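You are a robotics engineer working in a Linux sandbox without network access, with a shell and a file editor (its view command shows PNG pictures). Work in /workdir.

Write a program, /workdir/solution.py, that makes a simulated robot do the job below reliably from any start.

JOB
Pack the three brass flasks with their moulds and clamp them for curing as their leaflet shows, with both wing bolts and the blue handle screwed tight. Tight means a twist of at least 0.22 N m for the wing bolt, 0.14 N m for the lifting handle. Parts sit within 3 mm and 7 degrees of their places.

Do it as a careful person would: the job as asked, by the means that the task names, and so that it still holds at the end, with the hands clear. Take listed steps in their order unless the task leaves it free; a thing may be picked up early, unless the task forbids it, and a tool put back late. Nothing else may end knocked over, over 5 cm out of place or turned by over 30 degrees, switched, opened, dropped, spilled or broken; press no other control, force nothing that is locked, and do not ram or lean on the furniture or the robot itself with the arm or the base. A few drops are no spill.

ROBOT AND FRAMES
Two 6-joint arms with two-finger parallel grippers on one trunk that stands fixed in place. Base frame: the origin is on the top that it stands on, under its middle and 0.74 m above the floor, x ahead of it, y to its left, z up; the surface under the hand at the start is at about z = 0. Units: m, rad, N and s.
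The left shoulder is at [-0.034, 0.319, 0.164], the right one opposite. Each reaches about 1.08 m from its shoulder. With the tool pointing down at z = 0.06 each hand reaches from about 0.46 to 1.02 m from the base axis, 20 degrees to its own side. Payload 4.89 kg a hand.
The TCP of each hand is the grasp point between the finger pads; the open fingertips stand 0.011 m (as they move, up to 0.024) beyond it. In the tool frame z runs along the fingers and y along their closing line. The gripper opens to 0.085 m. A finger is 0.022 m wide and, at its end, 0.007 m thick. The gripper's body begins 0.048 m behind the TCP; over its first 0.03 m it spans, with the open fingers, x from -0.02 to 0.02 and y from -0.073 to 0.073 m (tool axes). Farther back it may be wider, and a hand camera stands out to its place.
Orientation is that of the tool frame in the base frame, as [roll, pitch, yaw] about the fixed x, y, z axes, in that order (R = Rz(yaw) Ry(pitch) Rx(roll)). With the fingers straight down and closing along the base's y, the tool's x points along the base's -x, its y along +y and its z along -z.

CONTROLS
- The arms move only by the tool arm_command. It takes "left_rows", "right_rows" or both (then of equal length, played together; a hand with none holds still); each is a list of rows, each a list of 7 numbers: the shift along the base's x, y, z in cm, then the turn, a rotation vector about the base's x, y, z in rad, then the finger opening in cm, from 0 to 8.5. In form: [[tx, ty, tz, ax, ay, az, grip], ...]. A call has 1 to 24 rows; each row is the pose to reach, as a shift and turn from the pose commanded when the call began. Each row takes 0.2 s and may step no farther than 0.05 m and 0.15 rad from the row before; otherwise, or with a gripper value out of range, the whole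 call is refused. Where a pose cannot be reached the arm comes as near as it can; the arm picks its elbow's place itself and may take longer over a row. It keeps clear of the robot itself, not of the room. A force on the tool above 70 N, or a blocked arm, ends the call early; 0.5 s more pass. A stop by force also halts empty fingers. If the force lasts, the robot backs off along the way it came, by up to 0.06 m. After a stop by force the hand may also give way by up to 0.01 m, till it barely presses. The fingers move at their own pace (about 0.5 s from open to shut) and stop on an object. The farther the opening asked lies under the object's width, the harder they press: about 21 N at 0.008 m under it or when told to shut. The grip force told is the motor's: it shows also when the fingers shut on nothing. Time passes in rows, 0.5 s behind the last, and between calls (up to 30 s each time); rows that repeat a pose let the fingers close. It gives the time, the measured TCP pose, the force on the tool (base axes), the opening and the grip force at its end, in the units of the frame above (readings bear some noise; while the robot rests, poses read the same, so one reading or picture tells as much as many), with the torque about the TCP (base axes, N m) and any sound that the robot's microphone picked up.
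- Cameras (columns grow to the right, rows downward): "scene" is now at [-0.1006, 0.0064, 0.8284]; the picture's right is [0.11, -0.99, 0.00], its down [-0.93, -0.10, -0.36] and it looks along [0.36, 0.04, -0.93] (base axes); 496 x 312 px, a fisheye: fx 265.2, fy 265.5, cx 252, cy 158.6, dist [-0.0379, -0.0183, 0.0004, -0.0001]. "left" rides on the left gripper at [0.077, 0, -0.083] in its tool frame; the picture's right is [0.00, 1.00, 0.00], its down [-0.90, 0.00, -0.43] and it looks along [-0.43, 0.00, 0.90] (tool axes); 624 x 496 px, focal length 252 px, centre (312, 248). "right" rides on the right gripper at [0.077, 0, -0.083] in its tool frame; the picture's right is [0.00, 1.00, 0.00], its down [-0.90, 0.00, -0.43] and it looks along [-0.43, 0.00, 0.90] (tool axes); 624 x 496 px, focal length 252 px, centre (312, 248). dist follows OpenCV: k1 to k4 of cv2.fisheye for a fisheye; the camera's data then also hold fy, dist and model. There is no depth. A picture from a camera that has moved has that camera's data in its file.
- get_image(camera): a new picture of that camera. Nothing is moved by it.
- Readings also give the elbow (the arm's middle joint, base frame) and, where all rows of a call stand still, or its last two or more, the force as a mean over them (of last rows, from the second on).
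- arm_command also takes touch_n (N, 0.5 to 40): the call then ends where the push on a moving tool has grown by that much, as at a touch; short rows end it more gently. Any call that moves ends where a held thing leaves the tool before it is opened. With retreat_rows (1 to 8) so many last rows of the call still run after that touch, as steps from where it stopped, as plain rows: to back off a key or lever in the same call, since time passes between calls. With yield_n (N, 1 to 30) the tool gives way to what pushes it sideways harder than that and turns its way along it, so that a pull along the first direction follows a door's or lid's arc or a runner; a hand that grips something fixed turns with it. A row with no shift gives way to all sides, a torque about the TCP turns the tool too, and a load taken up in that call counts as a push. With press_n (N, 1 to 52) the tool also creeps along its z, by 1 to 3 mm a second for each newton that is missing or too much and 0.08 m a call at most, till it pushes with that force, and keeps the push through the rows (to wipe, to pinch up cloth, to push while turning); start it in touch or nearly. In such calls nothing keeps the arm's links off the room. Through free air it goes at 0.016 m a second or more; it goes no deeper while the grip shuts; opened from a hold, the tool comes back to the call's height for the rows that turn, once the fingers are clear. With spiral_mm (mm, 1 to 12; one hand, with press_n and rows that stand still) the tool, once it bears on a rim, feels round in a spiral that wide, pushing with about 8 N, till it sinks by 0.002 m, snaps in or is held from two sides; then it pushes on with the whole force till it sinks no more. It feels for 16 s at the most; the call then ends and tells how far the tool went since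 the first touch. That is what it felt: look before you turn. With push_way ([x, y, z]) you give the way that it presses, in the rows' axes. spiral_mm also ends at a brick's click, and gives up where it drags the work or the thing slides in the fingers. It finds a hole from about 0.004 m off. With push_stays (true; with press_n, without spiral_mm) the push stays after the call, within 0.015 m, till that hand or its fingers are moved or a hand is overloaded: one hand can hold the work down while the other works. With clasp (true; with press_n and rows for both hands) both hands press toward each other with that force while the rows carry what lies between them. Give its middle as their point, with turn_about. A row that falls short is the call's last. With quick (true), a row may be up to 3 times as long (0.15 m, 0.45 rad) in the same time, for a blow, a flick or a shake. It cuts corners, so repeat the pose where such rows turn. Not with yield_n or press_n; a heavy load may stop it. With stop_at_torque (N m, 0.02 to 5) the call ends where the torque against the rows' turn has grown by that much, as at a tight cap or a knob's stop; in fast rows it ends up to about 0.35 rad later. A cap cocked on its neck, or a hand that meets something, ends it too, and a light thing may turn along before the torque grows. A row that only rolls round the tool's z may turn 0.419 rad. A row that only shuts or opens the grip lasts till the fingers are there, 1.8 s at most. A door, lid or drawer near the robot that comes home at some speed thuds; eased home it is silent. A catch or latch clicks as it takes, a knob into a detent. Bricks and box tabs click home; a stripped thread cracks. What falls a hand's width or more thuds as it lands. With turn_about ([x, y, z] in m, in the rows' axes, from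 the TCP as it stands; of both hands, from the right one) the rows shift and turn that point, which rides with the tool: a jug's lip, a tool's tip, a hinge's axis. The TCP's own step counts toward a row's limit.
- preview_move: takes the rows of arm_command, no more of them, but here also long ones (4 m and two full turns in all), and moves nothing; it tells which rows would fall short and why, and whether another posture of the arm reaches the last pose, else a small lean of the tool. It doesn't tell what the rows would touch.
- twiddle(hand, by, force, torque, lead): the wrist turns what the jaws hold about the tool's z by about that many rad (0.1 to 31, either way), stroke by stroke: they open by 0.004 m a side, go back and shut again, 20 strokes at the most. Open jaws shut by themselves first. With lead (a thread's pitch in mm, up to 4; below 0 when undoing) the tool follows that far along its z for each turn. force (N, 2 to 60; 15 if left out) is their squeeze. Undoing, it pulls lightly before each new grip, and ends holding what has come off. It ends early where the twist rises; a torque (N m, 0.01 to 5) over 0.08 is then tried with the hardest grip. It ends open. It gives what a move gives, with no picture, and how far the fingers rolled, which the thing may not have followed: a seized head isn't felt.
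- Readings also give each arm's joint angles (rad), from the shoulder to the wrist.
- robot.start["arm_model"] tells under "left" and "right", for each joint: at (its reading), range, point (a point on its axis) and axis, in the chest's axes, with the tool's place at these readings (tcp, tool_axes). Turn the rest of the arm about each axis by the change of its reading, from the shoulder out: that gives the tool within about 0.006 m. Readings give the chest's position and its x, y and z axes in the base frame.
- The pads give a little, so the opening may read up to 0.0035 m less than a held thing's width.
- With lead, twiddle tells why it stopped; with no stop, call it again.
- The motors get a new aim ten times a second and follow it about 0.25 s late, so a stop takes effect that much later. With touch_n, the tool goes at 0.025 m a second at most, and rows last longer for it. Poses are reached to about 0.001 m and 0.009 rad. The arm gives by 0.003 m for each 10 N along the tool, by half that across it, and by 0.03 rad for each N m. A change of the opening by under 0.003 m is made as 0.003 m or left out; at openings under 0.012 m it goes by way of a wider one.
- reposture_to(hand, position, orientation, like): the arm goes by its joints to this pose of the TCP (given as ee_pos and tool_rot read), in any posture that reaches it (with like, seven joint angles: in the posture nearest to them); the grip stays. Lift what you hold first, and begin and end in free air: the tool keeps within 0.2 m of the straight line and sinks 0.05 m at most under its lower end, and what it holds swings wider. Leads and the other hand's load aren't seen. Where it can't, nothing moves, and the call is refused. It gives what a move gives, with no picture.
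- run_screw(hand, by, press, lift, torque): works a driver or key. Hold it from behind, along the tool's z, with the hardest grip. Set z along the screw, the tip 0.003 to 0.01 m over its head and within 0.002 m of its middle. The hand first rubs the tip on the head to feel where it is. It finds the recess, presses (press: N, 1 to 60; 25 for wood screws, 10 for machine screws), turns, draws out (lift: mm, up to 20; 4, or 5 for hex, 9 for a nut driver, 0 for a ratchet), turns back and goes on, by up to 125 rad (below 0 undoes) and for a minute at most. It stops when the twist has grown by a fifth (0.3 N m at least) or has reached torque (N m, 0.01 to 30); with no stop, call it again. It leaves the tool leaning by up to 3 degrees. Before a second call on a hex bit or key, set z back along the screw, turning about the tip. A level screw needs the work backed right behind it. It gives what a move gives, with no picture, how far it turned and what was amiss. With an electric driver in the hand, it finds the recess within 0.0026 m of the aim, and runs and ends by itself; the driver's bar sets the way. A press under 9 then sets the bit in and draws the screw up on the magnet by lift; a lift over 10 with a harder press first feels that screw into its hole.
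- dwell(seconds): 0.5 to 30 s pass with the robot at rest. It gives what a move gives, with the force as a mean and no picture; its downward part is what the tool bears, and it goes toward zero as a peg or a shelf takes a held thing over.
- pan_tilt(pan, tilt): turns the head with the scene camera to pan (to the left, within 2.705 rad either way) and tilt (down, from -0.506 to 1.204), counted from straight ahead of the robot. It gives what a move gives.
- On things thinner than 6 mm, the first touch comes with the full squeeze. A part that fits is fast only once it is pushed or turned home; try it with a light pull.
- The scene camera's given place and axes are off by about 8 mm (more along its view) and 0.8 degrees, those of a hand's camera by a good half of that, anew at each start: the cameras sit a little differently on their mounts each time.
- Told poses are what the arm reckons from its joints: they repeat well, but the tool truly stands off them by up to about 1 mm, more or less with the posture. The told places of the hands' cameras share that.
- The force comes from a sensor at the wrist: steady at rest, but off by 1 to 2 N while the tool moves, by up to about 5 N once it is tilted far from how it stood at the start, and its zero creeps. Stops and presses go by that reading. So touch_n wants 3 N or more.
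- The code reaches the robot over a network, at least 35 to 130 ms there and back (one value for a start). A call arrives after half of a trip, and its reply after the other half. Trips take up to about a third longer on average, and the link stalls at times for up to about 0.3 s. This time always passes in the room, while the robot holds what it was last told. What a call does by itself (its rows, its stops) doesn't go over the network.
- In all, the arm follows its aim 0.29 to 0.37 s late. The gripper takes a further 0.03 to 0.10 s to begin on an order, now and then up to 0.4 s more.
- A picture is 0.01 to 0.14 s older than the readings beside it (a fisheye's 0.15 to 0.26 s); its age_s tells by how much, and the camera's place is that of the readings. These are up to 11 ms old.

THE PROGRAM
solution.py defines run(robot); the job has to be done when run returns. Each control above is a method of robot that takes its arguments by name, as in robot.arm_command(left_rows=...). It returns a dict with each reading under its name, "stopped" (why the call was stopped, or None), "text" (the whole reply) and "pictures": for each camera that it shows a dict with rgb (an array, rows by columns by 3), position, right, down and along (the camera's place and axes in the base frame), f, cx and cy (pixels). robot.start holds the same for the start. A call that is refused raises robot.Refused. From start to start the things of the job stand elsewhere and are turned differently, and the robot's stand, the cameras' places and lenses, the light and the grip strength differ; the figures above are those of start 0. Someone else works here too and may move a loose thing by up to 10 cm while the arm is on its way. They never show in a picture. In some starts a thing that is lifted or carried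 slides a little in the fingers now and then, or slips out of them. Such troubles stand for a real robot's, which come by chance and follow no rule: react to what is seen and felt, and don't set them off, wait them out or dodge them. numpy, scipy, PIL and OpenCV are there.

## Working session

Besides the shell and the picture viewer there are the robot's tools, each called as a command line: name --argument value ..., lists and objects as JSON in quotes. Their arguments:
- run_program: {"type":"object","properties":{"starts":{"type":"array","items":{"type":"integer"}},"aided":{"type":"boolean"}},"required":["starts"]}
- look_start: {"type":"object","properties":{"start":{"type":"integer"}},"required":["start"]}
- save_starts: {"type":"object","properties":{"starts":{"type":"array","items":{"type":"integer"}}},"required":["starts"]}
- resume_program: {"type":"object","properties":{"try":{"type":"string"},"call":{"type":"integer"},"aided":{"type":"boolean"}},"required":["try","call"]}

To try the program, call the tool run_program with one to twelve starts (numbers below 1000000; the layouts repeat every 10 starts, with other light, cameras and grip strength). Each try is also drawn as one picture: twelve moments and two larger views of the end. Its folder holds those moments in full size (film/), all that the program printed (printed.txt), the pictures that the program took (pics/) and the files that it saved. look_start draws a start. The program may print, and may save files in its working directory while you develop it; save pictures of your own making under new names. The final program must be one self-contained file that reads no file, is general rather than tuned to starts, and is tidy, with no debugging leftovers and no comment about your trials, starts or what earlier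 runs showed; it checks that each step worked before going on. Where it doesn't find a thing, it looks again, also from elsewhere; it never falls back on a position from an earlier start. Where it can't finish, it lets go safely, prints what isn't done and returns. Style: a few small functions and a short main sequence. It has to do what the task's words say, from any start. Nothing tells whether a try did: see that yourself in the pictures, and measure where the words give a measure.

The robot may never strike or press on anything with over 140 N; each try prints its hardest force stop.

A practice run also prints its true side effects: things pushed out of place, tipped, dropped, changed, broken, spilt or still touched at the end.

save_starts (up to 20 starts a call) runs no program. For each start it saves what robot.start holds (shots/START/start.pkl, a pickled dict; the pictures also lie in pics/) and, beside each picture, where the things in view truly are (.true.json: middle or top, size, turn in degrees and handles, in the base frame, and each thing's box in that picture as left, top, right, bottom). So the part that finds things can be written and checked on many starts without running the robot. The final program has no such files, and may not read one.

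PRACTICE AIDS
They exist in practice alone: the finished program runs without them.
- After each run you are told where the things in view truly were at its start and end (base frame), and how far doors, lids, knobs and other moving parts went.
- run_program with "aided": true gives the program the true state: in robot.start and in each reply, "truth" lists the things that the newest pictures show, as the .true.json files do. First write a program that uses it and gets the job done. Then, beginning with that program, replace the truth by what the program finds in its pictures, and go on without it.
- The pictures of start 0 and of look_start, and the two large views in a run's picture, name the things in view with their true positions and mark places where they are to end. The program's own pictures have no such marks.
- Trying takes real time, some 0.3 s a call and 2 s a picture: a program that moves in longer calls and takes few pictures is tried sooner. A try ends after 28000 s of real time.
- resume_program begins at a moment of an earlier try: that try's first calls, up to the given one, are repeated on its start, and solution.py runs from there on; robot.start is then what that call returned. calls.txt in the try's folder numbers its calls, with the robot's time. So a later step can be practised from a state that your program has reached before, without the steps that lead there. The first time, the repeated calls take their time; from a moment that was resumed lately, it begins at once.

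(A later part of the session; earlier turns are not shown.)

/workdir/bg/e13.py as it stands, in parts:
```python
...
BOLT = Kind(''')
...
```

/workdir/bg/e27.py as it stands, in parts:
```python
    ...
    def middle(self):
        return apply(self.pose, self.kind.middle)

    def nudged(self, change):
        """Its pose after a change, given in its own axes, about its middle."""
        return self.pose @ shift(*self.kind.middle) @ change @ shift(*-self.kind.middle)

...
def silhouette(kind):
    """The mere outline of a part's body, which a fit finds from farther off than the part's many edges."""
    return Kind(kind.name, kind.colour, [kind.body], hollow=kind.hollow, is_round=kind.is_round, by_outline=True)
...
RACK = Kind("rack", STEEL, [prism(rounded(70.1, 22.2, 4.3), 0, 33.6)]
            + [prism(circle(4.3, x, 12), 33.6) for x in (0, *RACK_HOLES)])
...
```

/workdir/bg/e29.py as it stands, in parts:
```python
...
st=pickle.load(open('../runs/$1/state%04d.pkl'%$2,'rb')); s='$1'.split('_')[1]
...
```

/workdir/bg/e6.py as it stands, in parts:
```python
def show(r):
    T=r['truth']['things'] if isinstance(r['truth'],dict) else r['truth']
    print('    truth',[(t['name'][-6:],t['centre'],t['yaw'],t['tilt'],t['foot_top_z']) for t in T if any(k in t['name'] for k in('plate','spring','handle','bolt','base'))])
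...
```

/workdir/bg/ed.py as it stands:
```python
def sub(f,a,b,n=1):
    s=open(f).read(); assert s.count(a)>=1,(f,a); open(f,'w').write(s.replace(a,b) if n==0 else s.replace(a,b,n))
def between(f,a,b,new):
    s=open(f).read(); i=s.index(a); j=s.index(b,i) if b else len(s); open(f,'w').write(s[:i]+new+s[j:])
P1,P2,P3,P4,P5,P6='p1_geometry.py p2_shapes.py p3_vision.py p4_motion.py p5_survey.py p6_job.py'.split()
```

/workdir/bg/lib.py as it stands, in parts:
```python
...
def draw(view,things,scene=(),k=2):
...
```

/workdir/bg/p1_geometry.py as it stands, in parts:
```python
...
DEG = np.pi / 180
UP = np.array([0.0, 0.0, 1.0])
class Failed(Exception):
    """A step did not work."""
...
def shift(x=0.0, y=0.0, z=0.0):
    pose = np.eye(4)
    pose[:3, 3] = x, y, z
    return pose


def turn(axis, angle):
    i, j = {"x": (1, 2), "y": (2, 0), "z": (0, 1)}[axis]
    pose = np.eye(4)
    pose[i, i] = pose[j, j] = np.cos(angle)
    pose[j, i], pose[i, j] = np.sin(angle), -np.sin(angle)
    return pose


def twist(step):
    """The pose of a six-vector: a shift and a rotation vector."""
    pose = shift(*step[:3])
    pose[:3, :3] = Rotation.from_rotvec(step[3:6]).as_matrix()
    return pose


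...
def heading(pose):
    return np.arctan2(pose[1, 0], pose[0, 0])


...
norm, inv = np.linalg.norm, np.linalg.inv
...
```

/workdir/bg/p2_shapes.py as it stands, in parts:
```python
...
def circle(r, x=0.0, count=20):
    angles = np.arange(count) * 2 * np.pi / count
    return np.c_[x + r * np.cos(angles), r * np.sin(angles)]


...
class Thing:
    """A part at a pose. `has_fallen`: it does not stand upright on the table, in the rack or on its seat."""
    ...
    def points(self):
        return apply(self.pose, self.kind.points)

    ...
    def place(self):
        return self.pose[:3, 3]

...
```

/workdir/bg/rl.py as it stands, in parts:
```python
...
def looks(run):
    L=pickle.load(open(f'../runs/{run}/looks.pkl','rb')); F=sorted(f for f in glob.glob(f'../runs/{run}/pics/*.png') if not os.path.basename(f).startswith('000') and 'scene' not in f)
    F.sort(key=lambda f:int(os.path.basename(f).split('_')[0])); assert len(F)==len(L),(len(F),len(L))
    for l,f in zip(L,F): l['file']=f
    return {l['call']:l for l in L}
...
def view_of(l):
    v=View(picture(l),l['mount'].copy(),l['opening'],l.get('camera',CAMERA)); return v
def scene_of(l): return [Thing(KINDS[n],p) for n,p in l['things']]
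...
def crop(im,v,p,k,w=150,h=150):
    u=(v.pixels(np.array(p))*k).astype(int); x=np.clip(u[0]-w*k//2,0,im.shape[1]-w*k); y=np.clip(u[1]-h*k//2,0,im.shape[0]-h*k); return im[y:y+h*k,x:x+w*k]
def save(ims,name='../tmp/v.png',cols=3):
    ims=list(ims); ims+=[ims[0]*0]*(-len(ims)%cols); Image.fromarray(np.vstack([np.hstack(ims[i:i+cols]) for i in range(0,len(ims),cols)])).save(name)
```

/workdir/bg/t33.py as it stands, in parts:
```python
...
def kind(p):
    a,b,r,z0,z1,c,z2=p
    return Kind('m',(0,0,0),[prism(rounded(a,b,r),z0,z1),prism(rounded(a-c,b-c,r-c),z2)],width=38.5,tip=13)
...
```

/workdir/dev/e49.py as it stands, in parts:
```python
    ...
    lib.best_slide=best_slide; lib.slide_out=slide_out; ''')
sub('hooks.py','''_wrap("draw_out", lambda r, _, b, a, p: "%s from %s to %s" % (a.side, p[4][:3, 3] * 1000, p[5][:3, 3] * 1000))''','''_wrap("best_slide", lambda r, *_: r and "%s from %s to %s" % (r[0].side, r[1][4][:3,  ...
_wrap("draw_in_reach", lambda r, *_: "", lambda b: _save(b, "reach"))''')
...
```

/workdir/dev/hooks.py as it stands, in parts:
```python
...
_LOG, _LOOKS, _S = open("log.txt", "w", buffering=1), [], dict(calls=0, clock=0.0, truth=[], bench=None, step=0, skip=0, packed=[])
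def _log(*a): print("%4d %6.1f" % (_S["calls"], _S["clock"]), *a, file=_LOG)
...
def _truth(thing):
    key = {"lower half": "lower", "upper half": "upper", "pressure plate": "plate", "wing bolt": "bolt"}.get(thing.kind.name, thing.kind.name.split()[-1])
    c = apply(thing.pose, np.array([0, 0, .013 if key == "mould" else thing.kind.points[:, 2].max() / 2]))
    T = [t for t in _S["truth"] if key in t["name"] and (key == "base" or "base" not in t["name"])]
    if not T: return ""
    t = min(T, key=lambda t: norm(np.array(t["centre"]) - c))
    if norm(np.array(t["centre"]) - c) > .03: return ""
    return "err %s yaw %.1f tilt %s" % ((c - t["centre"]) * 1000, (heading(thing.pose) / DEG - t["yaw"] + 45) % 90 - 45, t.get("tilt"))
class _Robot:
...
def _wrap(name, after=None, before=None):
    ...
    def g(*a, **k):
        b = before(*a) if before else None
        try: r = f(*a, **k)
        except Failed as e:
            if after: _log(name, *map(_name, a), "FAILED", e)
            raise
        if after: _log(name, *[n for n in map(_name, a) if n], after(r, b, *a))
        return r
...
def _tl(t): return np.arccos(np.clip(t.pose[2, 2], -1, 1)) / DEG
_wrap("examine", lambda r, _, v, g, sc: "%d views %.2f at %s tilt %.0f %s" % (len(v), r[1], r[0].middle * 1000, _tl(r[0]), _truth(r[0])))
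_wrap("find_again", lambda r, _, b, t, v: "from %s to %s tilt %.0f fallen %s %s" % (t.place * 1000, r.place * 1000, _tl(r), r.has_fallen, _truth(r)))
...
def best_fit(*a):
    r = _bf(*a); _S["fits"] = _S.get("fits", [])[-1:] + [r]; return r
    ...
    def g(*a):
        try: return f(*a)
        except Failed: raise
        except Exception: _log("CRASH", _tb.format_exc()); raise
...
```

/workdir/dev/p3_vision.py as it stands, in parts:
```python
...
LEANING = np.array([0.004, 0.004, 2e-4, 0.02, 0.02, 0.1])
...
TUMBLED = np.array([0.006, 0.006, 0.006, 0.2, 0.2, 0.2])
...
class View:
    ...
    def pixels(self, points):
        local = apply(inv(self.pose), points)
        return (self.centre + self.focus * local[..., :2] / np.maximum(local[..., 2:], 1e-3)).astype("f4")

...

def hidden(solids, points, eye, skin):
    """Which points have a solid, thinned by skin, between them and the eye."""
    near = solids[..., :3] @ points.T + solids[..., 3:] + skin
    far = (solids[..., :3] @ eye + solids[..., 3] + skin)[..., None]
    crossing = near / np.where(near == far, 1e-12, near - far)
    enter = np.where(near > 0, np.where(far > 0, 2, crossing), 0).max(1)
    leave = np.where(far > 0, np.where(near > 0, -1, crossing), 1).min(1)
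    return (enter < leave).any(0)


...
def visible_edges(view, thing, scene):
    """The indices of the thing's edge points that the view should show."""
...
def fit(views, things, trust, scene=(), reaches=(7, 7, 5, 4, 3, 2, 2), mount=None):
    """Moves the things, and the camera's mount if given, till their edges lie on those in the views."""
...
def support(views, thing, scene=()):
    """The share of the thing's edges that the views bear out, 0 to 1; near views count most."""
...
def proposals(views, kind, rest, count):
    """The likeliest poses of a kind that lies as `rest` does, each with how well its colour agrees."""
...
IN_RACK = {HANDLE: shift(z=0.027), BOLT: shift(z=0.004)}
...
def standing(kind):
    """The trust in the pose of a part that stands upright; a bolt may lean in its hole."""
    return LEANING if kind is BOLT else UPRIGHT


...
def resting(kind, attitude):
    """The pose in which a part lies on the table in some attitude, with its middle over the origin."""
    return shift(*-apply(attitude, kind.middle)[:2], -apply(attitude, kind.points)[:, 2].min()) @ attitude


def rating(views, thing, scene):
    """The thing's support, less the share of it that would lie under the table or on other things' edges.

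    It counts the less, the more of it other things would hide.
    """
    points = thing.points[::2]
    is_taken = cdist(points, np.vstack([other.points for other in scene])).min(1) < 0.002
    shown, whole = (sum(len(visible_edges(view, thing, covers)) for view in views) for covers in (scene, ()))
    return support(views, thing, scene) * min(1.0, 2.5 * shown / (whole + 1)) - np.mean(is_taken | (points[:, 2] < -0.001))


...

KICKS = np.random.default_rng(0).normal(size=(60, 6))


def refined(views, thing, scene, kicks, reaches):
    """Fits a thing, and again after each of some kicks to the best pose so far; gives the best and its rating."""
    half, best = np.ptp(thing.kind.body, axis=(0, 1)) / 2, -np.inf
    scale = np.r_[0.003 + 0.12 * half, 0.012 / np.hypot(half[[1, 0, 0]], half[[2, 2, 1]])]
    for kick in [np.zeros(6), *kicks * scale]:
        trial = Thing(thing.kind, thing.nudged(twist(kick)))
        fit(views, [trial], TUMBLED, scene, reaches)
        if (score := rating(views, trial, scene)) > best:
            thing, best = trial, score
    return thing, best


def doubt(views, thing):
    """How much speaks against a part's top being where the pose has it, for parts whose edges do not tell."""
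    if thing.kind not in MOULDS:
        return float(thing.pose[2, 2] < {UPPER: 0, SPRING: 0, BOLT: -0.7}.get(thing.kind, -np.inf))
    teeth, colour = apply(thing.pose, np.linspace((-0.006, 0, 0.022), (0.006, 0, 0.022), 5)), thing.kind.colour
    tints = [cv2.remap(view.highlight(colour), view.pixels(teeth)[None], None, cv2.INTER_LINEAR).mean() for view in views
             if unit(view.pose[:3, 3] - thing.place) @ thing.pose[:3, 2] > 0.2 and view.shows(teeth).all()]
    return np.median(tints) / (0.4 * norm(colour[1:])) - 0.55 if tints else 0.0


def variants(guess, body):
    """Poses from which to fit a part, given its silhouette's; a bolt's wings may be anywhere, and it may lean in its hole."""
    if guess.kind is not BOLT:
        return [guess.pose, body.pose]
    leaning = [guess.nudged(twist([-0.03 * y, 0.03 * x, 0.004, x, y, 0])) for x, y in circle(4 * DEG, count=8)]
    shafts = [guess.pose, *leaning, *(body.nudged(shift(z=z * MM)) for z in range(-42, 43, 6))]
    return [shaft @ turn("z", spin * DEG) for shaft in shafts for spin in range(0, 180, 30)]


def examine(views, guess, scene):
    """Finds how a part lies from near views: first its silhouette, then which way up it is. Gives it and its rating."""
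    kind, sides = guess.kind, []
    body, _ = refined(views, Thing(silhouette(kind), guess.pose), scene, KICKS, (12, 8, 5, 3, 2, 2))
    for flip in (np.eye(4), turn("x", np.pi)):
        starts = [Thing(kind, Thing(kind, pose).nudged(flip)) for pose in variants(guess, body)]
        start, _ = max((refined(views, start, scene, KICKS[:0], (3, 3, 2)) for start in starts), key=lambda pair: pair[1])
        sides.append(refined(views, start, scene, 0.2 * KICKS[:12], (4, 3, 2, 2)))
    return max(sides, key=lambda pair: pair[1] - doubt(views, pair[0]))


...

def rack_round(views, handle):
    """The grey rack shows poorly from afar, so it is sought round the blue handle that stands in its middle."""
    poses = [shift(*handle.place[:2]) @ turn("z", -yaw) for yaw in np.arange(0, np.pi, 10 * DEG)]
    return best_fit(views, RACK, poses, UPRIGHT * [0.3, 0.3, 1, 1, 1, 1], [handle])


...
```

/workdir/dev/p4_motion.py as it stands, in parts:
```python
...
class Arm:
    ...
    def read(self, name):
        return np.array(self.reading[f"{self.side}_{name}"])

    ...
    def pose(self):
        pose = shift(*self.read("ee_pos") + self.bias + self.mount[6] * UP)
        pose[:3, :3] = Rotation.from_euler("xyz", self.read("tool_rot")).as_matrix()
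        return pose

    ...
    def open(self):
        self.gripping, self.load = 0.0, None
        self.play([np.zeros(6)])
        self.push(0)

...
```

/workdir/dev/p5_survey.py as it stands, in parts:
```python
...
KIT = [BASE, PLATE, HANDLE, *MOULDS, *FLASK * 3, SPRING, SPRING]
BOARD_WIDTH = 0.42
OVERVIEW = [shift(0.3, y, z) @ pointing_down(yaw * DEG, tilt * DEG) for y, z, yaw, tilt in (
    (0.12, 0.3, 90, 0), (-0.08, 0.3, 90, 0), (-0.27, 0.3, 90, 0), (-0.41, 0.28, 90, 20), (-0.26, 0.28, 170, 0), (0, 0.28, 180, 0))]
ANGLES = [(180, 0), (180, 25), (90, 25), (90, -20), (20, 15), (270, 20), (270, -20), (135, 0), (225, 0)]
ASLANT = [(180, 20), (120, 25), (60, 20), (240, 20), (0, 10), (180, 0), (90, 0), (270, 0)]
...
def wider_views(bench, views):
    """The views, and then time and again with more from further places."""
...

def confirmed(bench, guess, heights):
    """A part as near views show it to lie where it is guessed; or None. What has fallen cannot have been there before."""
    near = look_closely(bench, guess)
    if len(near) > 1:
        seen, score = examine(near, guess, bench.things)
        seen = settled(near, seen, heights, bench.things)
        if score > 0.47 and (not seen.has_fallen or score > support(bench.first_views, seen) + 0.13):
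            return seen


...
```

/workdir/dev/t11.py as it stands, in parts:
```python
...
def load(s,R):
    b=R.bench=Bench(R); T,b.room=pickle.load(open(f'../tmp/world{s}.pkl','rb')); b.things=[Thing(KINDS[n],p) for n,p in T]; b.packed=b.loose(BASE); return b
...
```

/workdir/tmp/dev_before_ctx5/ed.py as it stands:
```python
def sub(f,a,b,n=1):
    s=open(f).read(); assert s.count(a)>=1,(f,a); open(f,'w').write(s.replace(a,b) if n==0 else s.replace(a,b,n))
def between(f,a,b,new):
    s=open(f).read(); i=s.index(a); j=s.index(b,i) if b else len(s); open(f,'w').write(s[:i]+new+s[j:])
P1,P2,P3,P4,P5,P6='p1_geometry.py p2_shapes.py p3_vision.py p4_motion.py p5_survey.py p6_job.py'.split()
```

```bash
cd /workdir/dev; export OMP_NUM_THREADS=1; sed -n '205,212p' ../runs/046_start60/log.txt | cut -c1-220; cat > t100.py <<'E'
from t99 import *
C=[c for c in pickle.load(open('../tmp/exa.pkl','rb')) if c['call']==549][0]
V=[view_of(l) for l in C['looks']]; sc=[Thing(KINDS[n],p) for n,p in C['scene']]
S=pickle.load(open('../runs/046_start60/state0505.pkl','rb')); old=Thing(BOLT,S['unsure'][0][2]); print(old.place,old.pose[:3,2],heading(old.pose)/DEG)
t,s=examine(V,old,sc); print(s,t.place,t.pose[:3,2],heading(t.pose)/DEG,support(V,t,sc))
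R=[]
for yaw in range(0,180,15):
    b,s=best_fit(V,BOLT,[old.pose@turn('z',yaw*DEG)],LEANING,sc); R.append((s,b)); print(yaw,'%.2f %.2f'%(s,rating(V,b,sc)),b.place,b.pose[:3,2],heading(b.pose)/DEG,[round(support([v],b,sc),2) for v in V])
rack=[x for x in sc if x.kind is RACK]
print([[round(support([v],x,sc),2) for v in V] for x in sc if x.kind in (RACK,BOLT)],[l['side'] for l in C['looks']])
save([crop(draw(v,[t]+rack,sc,2),v,t.middle,2,240,240) for v in V],cols=2)
E
python3 t100.py
```

```text
 499  940.5 == wing bolt
 501  944.5 refit 0.5 wing bolt+0 s 0.72 moved [ 0.4 -1.9  0.9] 
 505  950.9    ! left stopped in row 5 (left hand): the held thing left the tool; the commanded pose is now the measured one [] [-0.4, -0.6, -0.4]
 505  950.9    play failed: the left hand does not hold its part miss [-0.3  0.4 -1.7 -0.   0.   0.2] F [-0.4 -0.6 -0.4] at [ 473.8 -320.4  216. ] q [0.9, 0.94, 0.54, 1.5, 1.57, -0.86] 
 505  950.9 take  wing bolt  FAILED the left hand does not hold its part
 505  950.9 insert  wing bolt  FAILED the left hand does not hold its part
 505  950.9 == recover
 529  993.1 refit 0.3 pressure plate+3 s 0.51 moved [-0.  -0.1  0.1] 
[ 0.4769 -0.3233  0.0046] [-0.0183  0.0153  0.9997] 78.6448705112249
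0.45221145216651276 [ 0.4786 -0.3192  0.0078] [-0.0547 -0.0261  0.9982] 78.68586119651 0.4788189909691735
0 0.63 0.63 [ 0.4782 -0.3197  0.0046] [-0.0486 -0.0196  0.9986] 78.9023277536179 [np.float64(0.69), np.float64(0.57), np.float64(0.68), np.float64(0.58)]
15 0.45 0.45 [ 0.4781 -0.3199  0.0045] [-0.0468 -0.0157  0.9988] 90.57286930105478 [np.float64(0.43), np.float64(0.42), np.float64(0.53), np.float64(0.42)]
30 0.40 0.40 [ 0.478  -0.3197  0.0047] [-0.0458 -0.0193  0.9988] 105.18375950073263 [np.float64(0.39), np.float64(0.39), np.float64(0.49), np.float64(0.33)]
45 0.38 0.38 [ 0.4776 -0.3197  0.0047] [-0.0412 -0.0185  0.999 ] 123.34411480168201 [np.float64(0.4), np.float64(0.35), np.float64(0.47), np.float64(0.32)]
60 0.38 0.38 [ 0.4774 -0.3198  0.0047] [-0.0389 -0.018   0.9991] 136.3359329980926 [np.float64(0.39), np.float64(0.32), np.float64(0.47), np.float64(0.34)]
75 0.36 0.36 [ 0.4776 -0.3199  0.0049] [-0.0413 -0.0167  0.999 ] 153.94910836727334 [np.float64(0.35), np.float64(0.31), np.float64(0.44), np.float64(0.34)]
90 0.37 0.37 [ 0.4774 -0.3198  0.0049] [-0.0381 -0.0181  0.9991] 166.94595712807083 [np.float64(0.35), np.float64(0.32), np.float64(0.46), np.float64(0.36)]
105 0.35 0.35 [ 0.4771 -0.3197  0.0047] [-0.035  -0.0189  0.9992] 179.97436121325322 [np.float64(0.35), np.float64(0.32), np.float64(0.45), np.float64(0.3)]
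120 0.35 0.35 [ 0.4769 -0.3197  0.0048] [-0.0326 -0.0189  0.9993] -165.71016047442825 [np.float64(0.39), np.float64(0.34), np.float64(0.37), np.float64(0.3)]
135 0.30 0.30 [ 0.4761 -0.32    0.0047] [-0.0202 -0.0145  0.9997] -145.00117139350553 [np.float64(0.34), np.float64(0.26), np.float64(0.34), np.float64(0.25)]
150 0.36 0.36 [ 0.4766 -0.3201  0.0044] [-0.0279 -0.0126  0.9995] -125.26879276371945 [np.float64(0.41), np.float64(0.31), np.float64(0.42), np.float64(0.32)]
165 0.40 0.40 [ 0.4772 -0.3207  0.0046] [-0.0355 -0.0048  0.9994] -110.62398220558481 [np.float64(0.37), np.float64(0.38), np.float64(0.51), np.float64(0.35)]
[[np.float64(0.51), np.float64(0.66), np.float64(0.5), np.float64(0.61)], [np.float64(0.6), np.float64(0.77), np.float64(0.72), np.float64(0.48)]] ['left', 'left', 'left', 'left']
```

View /workdir/tmp/v.png

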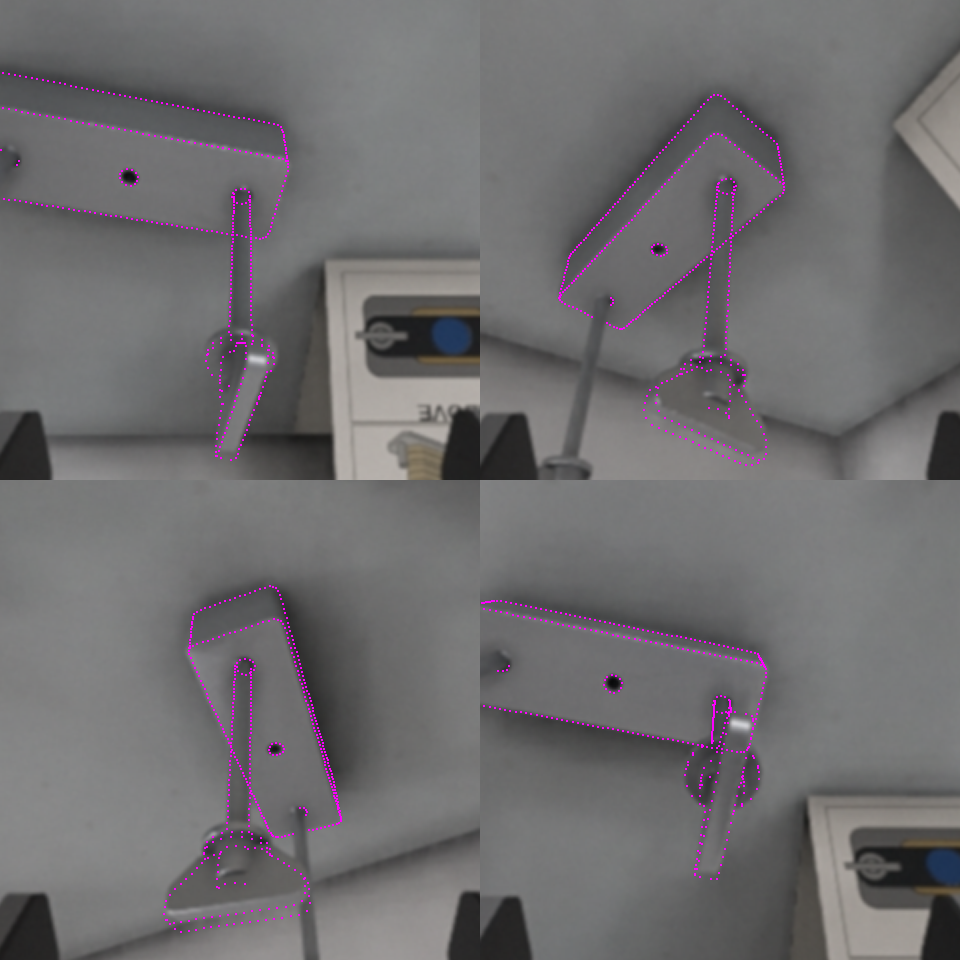

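```bash
cd /workdir/dev; export OMP_NUM_THREADS=1; cat > t101.py <<'E'
from t99 import *
def blanked(view, scene, r):
    view, clear = copy.copy(view), view.clear.copy()
    for thing in scene:
        for pixel in view.pixels(thing.points[visible_edges(view, thing, scene)]):
            cv2.circle(clear, np.int32(pixel + 0.5).tolist(), r, 0, -1)
    view.clear = clear
    return view
for f in 'ab':
  for c in pickle.load(open(f'../tmp/ex{f}.pkl','rb')):
    V=[view_of(l) for l in c['looks']]; sc=[Thing(KINDS[n],p) for n,p in c['scene']]; t=Thing(KINDS[c['name']],c['pose']); o=[]
    for r in (1,2,3):
        B=[blanked(v,sc,r) for v in V]; n=sum(len(visible_edges(v,t,sc)) for v in B)/(sum(len(visible_edges(v,t,sc)) for v in V)+1)
        o.append('%.2f(%.2f)'%(rating(B,t,sc),n))
    print(c['run'][:3],c['run'][9:],c['call'],c['name'][:6],c['acc'],'%.2f sup %.2f |'%(c['s'],support(V,t,sc)),*o)
E
python3 t101.py
```

```text
046 64 95 yellow True 0.68 sup 0.68 | 0.68(0.94) 0.68(0.90) 0.68(0.86)
046 64 137 yellow True 0.49 sup 0.59 | 0.28(0.53) 0.26(0.30) 0.31(0.16)
046 64 174 yellow True 0.47 sup 0.58 | 0.26(0.50) 0.22(0.28) 0.24(0.17)
046 64 212 yellow True 0.52 sup 0.66 | 0.41(0.37) 0.27(0.20) 0.35(0.13)
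046 64 249 yellow True 0.51 sup 0.66 | 0.30(0.41) 0.20(0.18) 0.23(0.11)
046 64 286 yellow True 0.53 sup 0.56 | 0.37(0.54) 0.29(0.30) 0.34(0.24)
046 64 323 yellow True 0.53 sup 0.55 | 0.39(0.51) 0.32(0.31) 0.37(0.23)
046 60 136 lower  True 0.76 sup 0.77 | 0.76(0.94) 0.77(0.90) 0.77(0.83)
046 60 177 lower  True 0.77 sup 0.77 | 0.77(1.00) 0.77(1.00) 0.77(1.00)
046 60 256 lid True 0.76 sup 0.76 | 0.76(1.00) 0.76(1.00) 0.76(1.00)
046 60 539 wing b False 0.29 sup 0.40 | 0.20(0.74) 0.14(0.60) 0.14(0.52)
046 60 549 wing b False 0.27 sup 0.27 | 0.27(0.94) 0.26(0.89) 0.26(0.85)
046 60 559 wing b False 0.28 sup 0.33 | 0.23(0.73) 0.20(0.56) 0.18(0.41)
046 60 569 wing b False 0.25 sup 0.25 | 0.25(1.00) 0.25(1.00) 0.25(1.00)
046 60 596 wing b False 0.28 sup 0.29 | 0.28(1.00) 0.28(1.00) 0.28(1.00)
046 60 648 wing b False 0.29 sup 0.39 | 0.24(0.79) 0.17(0.64) 0.14(0.54)
046 52 141 blue m True 0.84 sup 0.84 | 0.84(1.00) 0.84(1.00) 0.84(1.00)
046 52 224 lower  True 0.67 sup 0.67 | 0.67(0.99) 0.67(0.98) 0.66(0.97)
046 52 270 lower  True 0.74 sup 0.74 | 0.74(0.98) 0.74(0.96) 0.74(0.95)
046 52 313 lower  True 0.80 sup 0.80 | 0.80(1.00) 0.80(1.00) 0.80(1.00)
046 52 424 spring True 0.82 sup 0.82 | 0.82(0.99) 0.82(0.99) 0.82(0.99)
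046 56 181 upper  True 0.66 sup 0.72 | 0.66(1.00) 0.66(1.00) 0.66(1.00)
046 62 148 blue m True 0.66 sup 0.66 | 0.66(0.98) 0.66(0.97) 0.67(0.96)
046 62 192 blue m True 0.83 sup 0.83 | 0.83(1.00) 0.83(1.00) 0.83(1.00)
045 58 178 lid True 0.92 sup 0.92 | 0.92(1.00) 0.92(1.00) 0.92(1.00)
045 58 214 lid True 0.90 sup 0.90 | 0.90(1.00) 0.90(1.00) 0.90(1.00)
045 58 487 wing b False 0.29 sup 0.36 | 0.22(0.80) 0.19(0.68) 0.18(0.60)
045 58 496 wing b True 0.80 sup 0.80 | 0.80(0.96) 0.80(0.94) 0.80(0.91)
041 45 222 upper  True 0.78 sup 0.78 | 0.78(1.00) 0.78(1.00) 0.78(1.00)
041 45 303 spring True 0.90 sup 0.90 | 0.90(0.99) 0.90(0.99) 0.90(0.99)
041 45 340 spring True 0.89 sup 0.89 | 0.89(0.99) 0.89(0.99) 0.89(0.99)
041 45 381 spring True 0.82 sup 0.82 | 0.82(0.99) 0.82(0.99) 0.82(0.99)
041 45 429 spring True 0.92 sup 0.92 | 0.92(0.92) 0.92(0.86) 0.92(0.73)
041 49 153 blue m True 0.84 sup 0.84 | 0.84(1.00) 0.84(1.00) 0.84(1.00)
041 49 251 pink m True 0.89 sup 0.89 | 0.89(1.00) 0.89(1.00) 0.89(1.00)
041 49 290 pink m True 0.72 sup 0.72 | 0.72(1.00) 0.72(1.00) 0.72(1.00)
041 49 337 pink m True 0.87 sup 0.87 | 0.87(1.00) 0.87(1.00) 0.87(1.00)
045 52 109 upper  True 0.77 sup 0.78 | 0.76(0.96) 0.76(0.92) 0.76(0.89)
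045 55 77 lower  True 0.74 sup 0.74 | 0.74(1.00) 0.74(1.00) 0.74(1.00)
045 55 147 upper  True 0.69 sup 0.69 | 0.69(1.00) 0.69(1.00) 0.69(1.00)
045 57 230 lid True 0.65 sup 0.65 | 0.65(1.00) 0.65(1.00) 0.65(1.00)
040 14 715 wing b False 0.30 sup 0.37 | 0.26(0.79) 0.19(0.61) 0.09(0.42)
040 14 725 wing b False 0.54 sup 0.60 | 0.55(0.88) 0.56(0.79) 0.56(0.74)
040 14 745 wing b False 0.30 sup 0.30 | 0.30(1.00) 0.30(1.00) 0.30(1.00)
040 14 762 wing b False 0.33 sup 0.33 | 0.33(1.00) 0.33(1.00) 0.33(1.00)
040 14 772 wing b False 0.30 sup 0.31 | 0.30(1.00) 0.30(1.00) 0.30(1.00)
040 14 794 wing b False 0.30 sup 0.30 | 0.25(0.80) 0.19(0.62) 0.15(0.47)
040 14 810 wing b False 0.33 sup 0.34 | 0.33(1.00) 0.33(1.00) 0.33(1.00)
040 14 844 wing b False 0.28 sup 0.30 | 0.23(0.82) 0.16(0.60) 0.11(0.49)
040 14 854 wing b True 0.35 sup 0.37 | 0.34(0.90) 0.33(0.83) 0.32(0.77)
```

```bash
cd /workdir/dev; export OMP_NUM_THREADS=1; cat > t102.py <<'E'
from t99 import *
exec(open('t101.py').read().split('for f in')[0].split('\n',1)[1])
res=collections.defaultdict(list)
for run in sorted(os.path.basename(r) for r in glob.glob('../runs/04[156]_*') if not r.endswith('045_start51')):
    try: L=looks(run)
    except Exception: continue
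    ks=sorted(L); lines=open(f'../runs/{run}/log.txt').read().splitlines(); seen=set()
    for i,l in enumerate(lines[:-1]):
        if '== recover' in l and ' refit ' in lines[i+1] and 'FAILED' not in lines[i+1] or '== square' in l and ' refit ' in lines[i+1]:
            c=int(lines[i+1].split()[0]); near=[k for k in ks if k<=c][-3:]; V=[view_of(L[k]) for k in near]; T=scene_of(L[near[-1]]); P=[T[j] for j in L[near[-1]]['packed']]
            if len(P)<2 or len(P) in seen or len(P)==17 and len(res['handle'])>5: continue
            seen.add(len(P)); t=P[-1]; sc=[x for x in T if x is not t]; fit(V,[t],TUMBLED,sc,(3,2,2)); B=[blanked(v,sc,2) for v in V]
            n=sum(len(visible_edges(v,t,sc)) for v in B)/(sum(len(visible_edges(v,t,())) for v in V)+1)
            res[t.kind.name].append('%.2f/%.2f/%.2f(%.1f)'%(rating(V,t,sc),rating(B,t,sc),support(B,t,sc),n))
for k,v in res.items(): print(k,*v)
E
timeout 570 python3 t102.py
```

```text
handle 0.75/0.76/0.79(0.7) 0.71/0.74/0.77(0.7) 0.56/0.57/0.60(0.7) 0.69/0.69/0.73(0.7) 0.70/0.69/0.74(0.7) 0.78/0.80/0.85(0.7)
upper half 0.49/0.56/0.86(0.5) 0.46/0.49/0.80(0.4) 0.63/0.65/0.79(0.6) 0.46/0.52/0.83(0.5) 0.53/0.58/0.88(0.4) 0.47/0.52/0.83(0.5) 0.51/0.54/0.85(0.4) 0.50/0.56/0.87(0.5) 0.50/0.56/0.87(0.5) 0.51/0.58/0.89(0.4) 0.29/0.36/0.66(0.4) 0.46/0.49/0.80(0.4) 0.39/0.41/0.72(0.4)
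pink mould 0.74/0.72/0.78(0.4) 0.71/0.70/0.78(0.4) 0.69/0.68/0.75(0.4) 0.77/0.79/0.86(0.4)
pressure plate 0.62/0.60/0.72(0.8) 0.67/0.66/0.79(0.8)
lower half 0.44/0.51/0.82(0.6) 0.46/0.53/0.84(0.6) 0.42/0.47/0.80(0.6) 0.71/0.71/0.84(0.7) 0.42/0.47/0.79(0.6) 0.49/0.54/0.86(0.6) 0.65/0.65/0.75(0.7) 0.44/0.50/0.82(0.6) 0.57/0.57/0.69(0.7) 0.68/0.69/0.82(0.7)
lid 0.47/0.52/0.91(0.5) 0.39/0.49/0.86(0.4) 0.45/0.55/0.92(0.4) 0.47/0.56/0.93(0.5) 0.44/0.56/0.93(0.4) 0.33/0.44/0.78(0.4)
yellow mould 0.77/0.81/0.87(0.4) 0.66/0.63/0.67(0.4)
wing bolt 0.73/0.72/0.75(0.5)
spring 0.88/0.90/0.90(0.7)
blue mould 0.80/0.83/0.89(0.4)
```

```bash
cd /workdir/dev; export OMP_NUM_THREADS=1; cat > e51.py <<'E'
from ed import *
sub(P3,'''

def hidden(solids, points, eye, skin):''','''
    def without(self, things):
        """The view, blind where the edges of some things show."""
        view = copy.copy(self)
        view.clear = self.clear.copy()
        for thing in things:
            for pixel in self.pixels(thing.points[visible_edges(self, thing, things)]):
                cv2.circle(view.clear, np.int32(pixel + 0.5).tolist(), 2, 0, -1)
        return view


def hidden(solids, points, eye, skin):''')
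between(P3,'def rating(views, thing, scene):','def doubt(','')
between(P3,'def examine(views, guess, scene):','def rack_round(','''KICKS = np.random.default_rng(0).normal(size=(60, 6))


class Search:
    """Views in which a part is sought that may lie anyhow among the known things of a scene."""

    def __init__(self, views, scene):
        self.views, self.scene, self.unexplained = views, scene, [view.without(scene) for view in views]

    def rating(self, thing):
        """The thing's support by edges that the scene does not explain, less the share of it that is under the table.

        It counts the less, the fewer such edges would show.
        """
        shown = sum(len(visible_edges(view, thing, self.scene)) for view in self.unexplained)
        whole = sum(len(visible_edges(view, thing, ())) for view in self.views)
        weight = min(1.0, 2.5 * shown / (whole + 1))
        return support(self.unexplained, thing, self.scene) * weight - np.mean(thing.points[:, 2] < -0.001)

    def guesses(self, kind, poses, earlier):
        """Where a part may be, best first: at one of the poses, or where earlier views showed no such thing."""
        shape, levels = silhouette(kind), (0, 0.017, 0.034, poses[-1][2, 3])
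        things, scores = [Thing(shape, pose) for pose in poses], {}
        for attitude, z in itertools.product((np.eye(4), turn("y", np.pi / 2), turn("x", np.pi / 2)), levels):
            things += [thing for thing, _ in proposals(self.views, shape, shift(z=z) @ resting(shape, attitude), 8)]
        for k, thing in enumerate(things):
            fit(self.views, [thing], TUMBLED, reaches=(9, 7, 5, 4, 3, 2))
            scores[thing] = self.rating(thing) - (0.1 if k < len(poses) else support(earlier, thing))
        return [Thing(kind, thing.pose) for thing in sorted(things, key=scores.get, reverse=True)]

    def refined(self, thing, kicks, reaches):
        """Fits a thing, and again after each of some kicks to the best pose so far; gives the best and its rating."""
        half, best = np.ptp(thing.kind.body, axis=(0, 1)) / 2, -np.inf
        scale = np.r_[0.003 + 0.12 * half, 0.012 / np.hypot(half[[1, 0, 0]], half[[2, 2, 1]])]
        for kick in [np.zeros(6), *kicks * scale]:
            trial = Thing(thing.kind, thing.nudged(twist(kick)))
            fit(self.views, [trial], TUMBLED, self.scene, reaches)
            if (score := self.rating(trial)) > best:
                thing, best = trial, score
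        return thing, best

    def examine(self, guess):
        """How a part lies near a guess: first its silhouette is fitted, then the part, either way up."""
        kind, sides = guess.kind, []
        body, _ = self.refined(Thing(silhouette(kind), guess.pose), KICKS, (12, 8, 5, 3, 2, 2))
        for flip in (np.eye(4), turn("x", np.pi)):
            starts = [Thing(kind, Thing(kind, pose).nudged(flip)) for pose in variants(guess, body)]
            start, _ = max((self.refined(start, KICKS[:0], (3, 3, 2)) for start in starts), key=lambda pair: pair[1])
            sides.append(self.refined(start, 0.2 * KICKS[:12], (4, 3, 2, 2)))
        return max(sides, key=lambda pair: pair[1] - doubt(self.views, pair[0]))[0]

    def settled(self, seen, heights):
        """A part as it was seen, but upright on the table, in the rack or at one of some heights if that fits as well."""
        kind, least = seen.kind, support(self.views, seen, self.scene) - 0.06
        for z in [IN_RACK[kind][2, 3], *heights, seen.place[2]] if kind in IN_RACK else [0, *heights]:
            upright = shift(*seen.middle[:2], z) @ turn("z", heading(seen.pose))
            start = shift(z=z - seen.place[2]) @ seen.pose if kind is BOLT else upright
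            thing, score = best_fit(self.views, kind, [start], standing(kind), self.scene)
            tilt, miss = norm(seen.pose[:3, 2] - UP), abs(z - seen.place[2])
            if tilt < 2.5 * DEG and miss < 0.0018 or score > least and tilt < 11 * DEG and miss < 0.006:
                return thing
        return Thing(kind, seen.pose, has_fallen=True)


''')
between(P5,'def confirmed(bench, guess, heights):',None,'''def inspected(bench, guess, heights):
    """A part as near views show it to lie where it is guessed, and how surely. What has fallen was not there before."""
    if len(views := look_closely(bench, guess)) < 2:
        return guess, 0.0
    search = Search(views, bench.things)
    seen = search.examine(guess)
    thing = search.settled(seen, heights)
    score = max(search.rating(seen), search.rating(thing))
    return thing, 0.0 if thing.has_fallen and score < support(bench.first_views, thing) + 0.13 else score


def find_again(bench, thing, views):
    """Finds a part that fell or was moved: at the likeliest place, else where it was or should go, else farther afield."""
    others, poses, tried, found = bench.without(thing), [thing.pose, bench.next_seat], [], {}
    heights = [pose[2, 3] for pose in poses[int(thing.has_fallen):]]
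    for more_views in wider_views(bench, views):
        likely = [guess for guess in Search(more_views, others.things).guesses(thing.kind, poses, bench.first_views)
                  if all((solid @ np.r_[guess.middle, 1]).max() > 0 for solid in bench.room[1:-1])]
        for guess in [*likely[:1], *(Thing(thing.kind, pose) for pose in poses), *likely[1:4]]:
            if max(found.values(), default=0) < SURE and all(norm(guess.middle - place) > 0.015 for place in tried):
                tried.append(guess.middle)
                found.update([inspected(others, guess, heights)])
        if max(found.values(), default=0) > LIKELY:
            return max(found, key=found.get)
    raise Failed(f"the {thing.kind.name} is not to be found")
''')
sub(P5,'''BOARD_WIDTH = 0.42
''','''BOARD_WIDTH = 0.42
# Ratings at which a part that is sought is taken as found: at once, and when no other place does better.
SURE, LIKELY = 0.58, 0.45
''')
sub('hooks.py','''_wrap("examine", lambda r, _, v, g, sc: "%d views %.2f at %s tilt %.0f %s" % (len(v), r[1], r[0].middle * 1000, _tl(r[0]), _truth(r[0])))''','''_lc = look_closely
def look_closely(*a):
    v = _lc(*a); _S["near"] = len(v); return v
_ins = inspected
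def inspected(*a):
    r = _ins(*a); _log("examine %s %d views %.2f at %s tilt %.0f %s" % (r[0].kind.name, _S["near"], r[1], r[0].middle * 1000, _tl(r[0]), _truth(r[0]))); return r''')
E
python3 e51.py; cat > t103.py <<'E'
from t99 import *
for c in pickle.load(open(f'../tmp/ex{sys.argv[1]}.pkl','rb')):
    if c['acc'] and c['s']>.8: continue
    V=[view_of(l) for l in c['looks']]; sc=[Thing(KINDS[n],p) for n,p in c['scene']]; t0=time.time(); S=Search(V,sc); t=S.examine(Thing(KINDS[c['name']],c['guess'])); u=S.settled(t,[.058] if t.kind is BOLT else [])
    print(c['run'][:3],c['run'][9:],c['call'],c['name'][:6],c['acc'],'%.2f -> %.2f %.2f'%(c['s'],S.rating(t),S.rating(u)),'d%.0f'%(1000*norm(t.place-c['pose'][:3,3])),'tilt %.0f/%.0f'%(c['tilt'],np.arccos(t.pose[2,2])/DEG),u.has_fallen,'%.0fs'%(time.time()-t0),flush=True)
E
(timeout 570 python3 t103.py a > ../tmp/exa.txt 2>&1 &) ; timeout 570 python3 t103.py b > ../tmp/exb.txt 2>&1; sleep 100; cat ../tmp/exa.txt ../tmp/exb.txt
```

```text
046 64 95 yellow True 0.68 -> 0.69 0.69 d0 tilt 163/163 True 4s
046 64 137 yellow True 0.49 -> 0.34 0.34 d26 tilt 178/130 True 3s
046 64 174 yellow True 0.47 -> 0.37 0.37 d19 tilt 176/135 True 3s
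046 64 212 yellow True 0.52 -> 0.34 0.34 d17 tilt 178/46 True 3s
046 64 249 yellow True 0.51 -> 0.25 0.25 d14 tilt 178/155 True 3s
046 64 286 yellow True 0.53 -> 0.43 0.43 d17 tilt 178/143 True 3s
046 64 323 yellow True 0.53 -> 0.41 0.41 d21 tilt 178/124 True 3s
046 60 136 lower  True 0.76 -> 0.78 0.78 d0 tilt 13/13 True 4s
046 60 177 lower  True 0.77 -> 0.77 0.76 d0 tilt 0/0 False 4s
046 60 256 lid True 0.76 -> 0.76 0.74 d0 tilt 1/1 False 4s
046 60 539 wing b False 0.29 -> 0.27 0.27 d9 tilt 91/86 True 16s
046 60 549 wing b False 0.27 -> 0.31 0.31 d5 tilt 3/3 False 12s
046 60 559 wing b False 0.28 -> 0.28 0.27 d49 tilt 1/1 False 17s
046 60 569 wing b False 0.25 -> 0.25 0.25 d0 tilt 35/31 True 12s
046 60 596 wing b False 0.28 -> 0.28 0.28 d0 tilt 84/84 True 12s
046 60 648 wing b False 0.29 -> 0.26 0.26 d2 tilt 92/91 True 17s
046 52 224 lower  True 0.67 -> 0.67 0.67 d0 tilt 154/154 True 4s
046 52 270 lower  True 0.74 -> 0.74 0.74 d0 tilt 90/90 True 4s
046 52 313 lower  True 0.80 -> 0.80 0.79 d0 tilt 0/0 False 4s
046 56 181 upper  True 0.66 -> 0.66 0.71 d0 tilt 1/1 False 4s
046 62 148 blue m True 0.66 -> 0.66 0.66 d0 tilt 90/90 True 3s
045 58 487 wing b False 0.29 -> 0.24 0.24 d159 tilt 93/88 True 17s
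041 45 222 upper  True 0.78 -> 0.78 0.77 d0 tilt 0/0 False 4s
041 49 290 pink m True 0.72 -> 0.72 0.72 d0 tilt 163/163 True 4s
045 52 109 upper  True 0.77 -> 0.78 0.78 d0 tilt 16/16 True 4s
045 55 77 lower  True 0.74 -> 0.74 0.72 d0 tilt 0/0 False 4s
045 55 147 upper  True 0.69 -> 0.69 0.68 d0 tilt 0/0 False 4s
045 57 230 lid True 0.65 -> 0.65 0.63 d0 tilt 1/1 False 4s
040 14 715 wing b False 0.30 -> 0.27 0.27 d181 tilt 91/90 True 16s
040 14 725 wing b False 0.54 -> 0.61 0.61 d0 tilt 11/6 False 16s
040 14 745 wing b False 0.30 -> 0.30 0.30 d0 tilt 37/31 True 11s
040 14 762 wing b False 0.33 -> 0.33 0.33 d0 tilt 62/63 True 12s
040 14 772 wing b False 0.30 -> 0.30 0.30 d0 tilt 82/91 True 12s
040 14 794 wing b False 0.30 -> 0.26 0.26 d25 tilt 89/92 True 16s
040 14 810 wing b False 0.33 -> 0.33 0.32 d0 tilt 10/11 False 12s
040 14 844 wing b False 0.28 -> 0.29 0.29 d35 tilt 87/88 True 16s
040 14 854 wing b True 0.35 -> 0.37 0.35 d27 tilt 5/4 False 16s
```

```bash
cd /workdir/dev; export OMP_NUM_THREADS=1; sed -i 's/SURE, LIKELY = 0.58, 0.45/SURE, LIKELY = 0.58, 0.47/' p5_survey.py; cat > t104.py <<'E'
from t99 import *
for c in pickle.load(open(f'../tmp/ex{sys.argv[1]}.pkl','rb')):
    if not (c['acc'] and c['s']>.55 or c['call'] in (137,549)) or 'start14' in c['run']: continue
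    L=looks(c['run']); ks=sorted(L); st=max(f for f in glob.glob(f'../runs/{c["run"]}/state*.pkl') if int(f[-8:-4])<=c['call']); S=pickle.load(open(st,'rb')); k0=int(st[-8:-4])
    far=[view_of(L[k]) for k in [k for k in ks if k>k0][:9]]; first=[view_of(dict(L[k],mount=L[c['near'][0]]['mount'])) for k in ks[:6]]
    sc=[Thing(KINDS[n],p) for n,p in c['scene']]; kind=KINDS[c['name']]; U=[p for _,n,p in S['unsure'] if n==c['name']] or [S['seat']]; t0=time.time()
    se=Search(far,sc); G=se.guesses(kind,[U[0],S['seat']],first); true=np.array([.218,.009,.015]) if c['call']==137 else c['mid']
    print(c['run'][:3],c['run'][9:],c['call'],c['name'][:6],' '.join('%.2f/d%.0f'%(se.rating(Thing(silhouette(kind),g.pose)),1000*norm(g.middle-true)) for g in G[:6]),'%.0fs'%(time.time()-t0),flush=True)
    if c['call']==549:
        se=Search([view_of(l) for l in c['looks']],sc); t=se.examine(Thing(kind,U[0])); u=se.settled(t,[.004,.058]); print('   ',se.rating(t),se.rating(u),u.place,u.has_fallen)
E
(timeout 570 python3 t104.py a > ../tmp/exa.txt 2>&1 &) ; timeout 570 python3 t104.py b > ../tmp/exb.txt 2>&1; sleep 60; cat ../tmp/exa.txt ../tmp/exb.txt
```

```text
046 64 95 yellow 0.34/d137 0.31/d146 0.29/d145 0.27/d155 0.22/d155 0.20/d141 11s
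046 64 137 yellow 0.40/d20 0.38/d7 0.36/d28 0.30/d27 0.30/d7 0.27/d47 11s
046 60 136 lower  0.52/d158 0.51/d158 0.36/d158 0.23/d4 0.16/d3 0.13/d51 13s
046 60 177 lower  0.69/d1 0.35/d173 0.32/d9 0.34/d173 0.34/d173 0.17/d157 13s
046 60 256 lid 0.67/d1 0.66/d1 0.66/d1 0.13/d160 0.21/d209 0.10/d228 12s
046 60 549 wing b 0.26/d650 0.16/d568 0.16/d136 0.16/d623 0.13/d637 0.13/d637 21s
    0.46931738462716727 0.6205522556855164 [ 0.4785 -0.3196  0.0044] False
046 52 141 blue m 0.40/d1 0.24/d30 0.28/d255 0.28/d255 0.21/d42 0.16/d667 9s
046 52 224 lower  0.54/d223 0.22/d4 0.21/d217 0.18/d237 0.19/d2 0.18/d213 13s
046 52 270 lower  0.82/d276 0.82/d276 0.26/d272 0.12/d49 0.10/d15 0.10/d99 13s
046 52 313 lower  0.51/d199 0.51/d199 0.51/d199 0.38/d266 0.40/d276 0.35/d293 14s
046 52 424 spring 0.59/d206 0.59/d207 0.59/d207 0.49/d225 0.46/d229 0.48/d244 8s
046 56 181 upper  0.33/d173 0.33/d173 0.21/d332 0.13/d190 0.12/d260 0.08/d167 14s
046 62 148 blue m 0.19/d10 0.14/d39 0.14/d38 0.13/d150 0.08/d21 0.10/d44 9s
046 62 192 blue m 0.43/d2 0.43/d1 0.23/d84 0.26/d210 0.26/d210 0.23/d24 9s
041 45 222 upper  0.27/d251 0.19/d302 0.27/d251 0.27/d251 0.16/d133 0.12/d252 16s
041 45 303 spring 0.89/d1 0.90/d1 0.43/d167 0.18/d187 0.29/d164 0.09/d166 8s
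041 45 340 spring 0.40/d281 0.31/d282 0.29/d282 0.22/d282 0.20/d282 0.18/d281 8s
041 45 381 spring 0.57/d221 0.57/d221 0.57/d221 0.51/d347 0.47/d345 0.29/d220 8s
041 45 429 spring 0.83/d0 0.67/d121 0.67/d121 0.67/d121 0.48/d421 0.48/d420 7s
041 49 153 blue m 0.35/d1 0.35/d2 0.20/d84 0.22/d145 0.26/d276 0.26/d276 8s
041 49 251 pink m 0.43/d132 0.43/d132 0.41/d132 0.13/d128 0.12/d129 0.18/d28 10s
041 49 290 pink m 0.67/d92 0.67/d92 0.67/d92 0.31/d2 0.31/d1 0.18/d46 10s
041 49 337 pink m 0.19/d4 0.19/d4 0.15/d178 0.12/d31 0.10/d173 0.10/d175 9s
045 52 109 upper  0.75/d1 0.63/d1 0.48/d90 0.48/d90 0.31/d89 0.28/d6 13s
045 55 77 lower  0.53/d184 0.52/d184 0.53/d184 0.53/d184 0.42/d184 0.21/d211 14s
045 55 147 upper  0.25/d162 0.25/d162 0.16/d289 0.17/d289 0.13/d64 0.12/d151 14s
045 57 230 lid 0.60/d2 0.60/d2 0.48/d329 0.50/d329 0.50/d329 0.25/d44 13s
```

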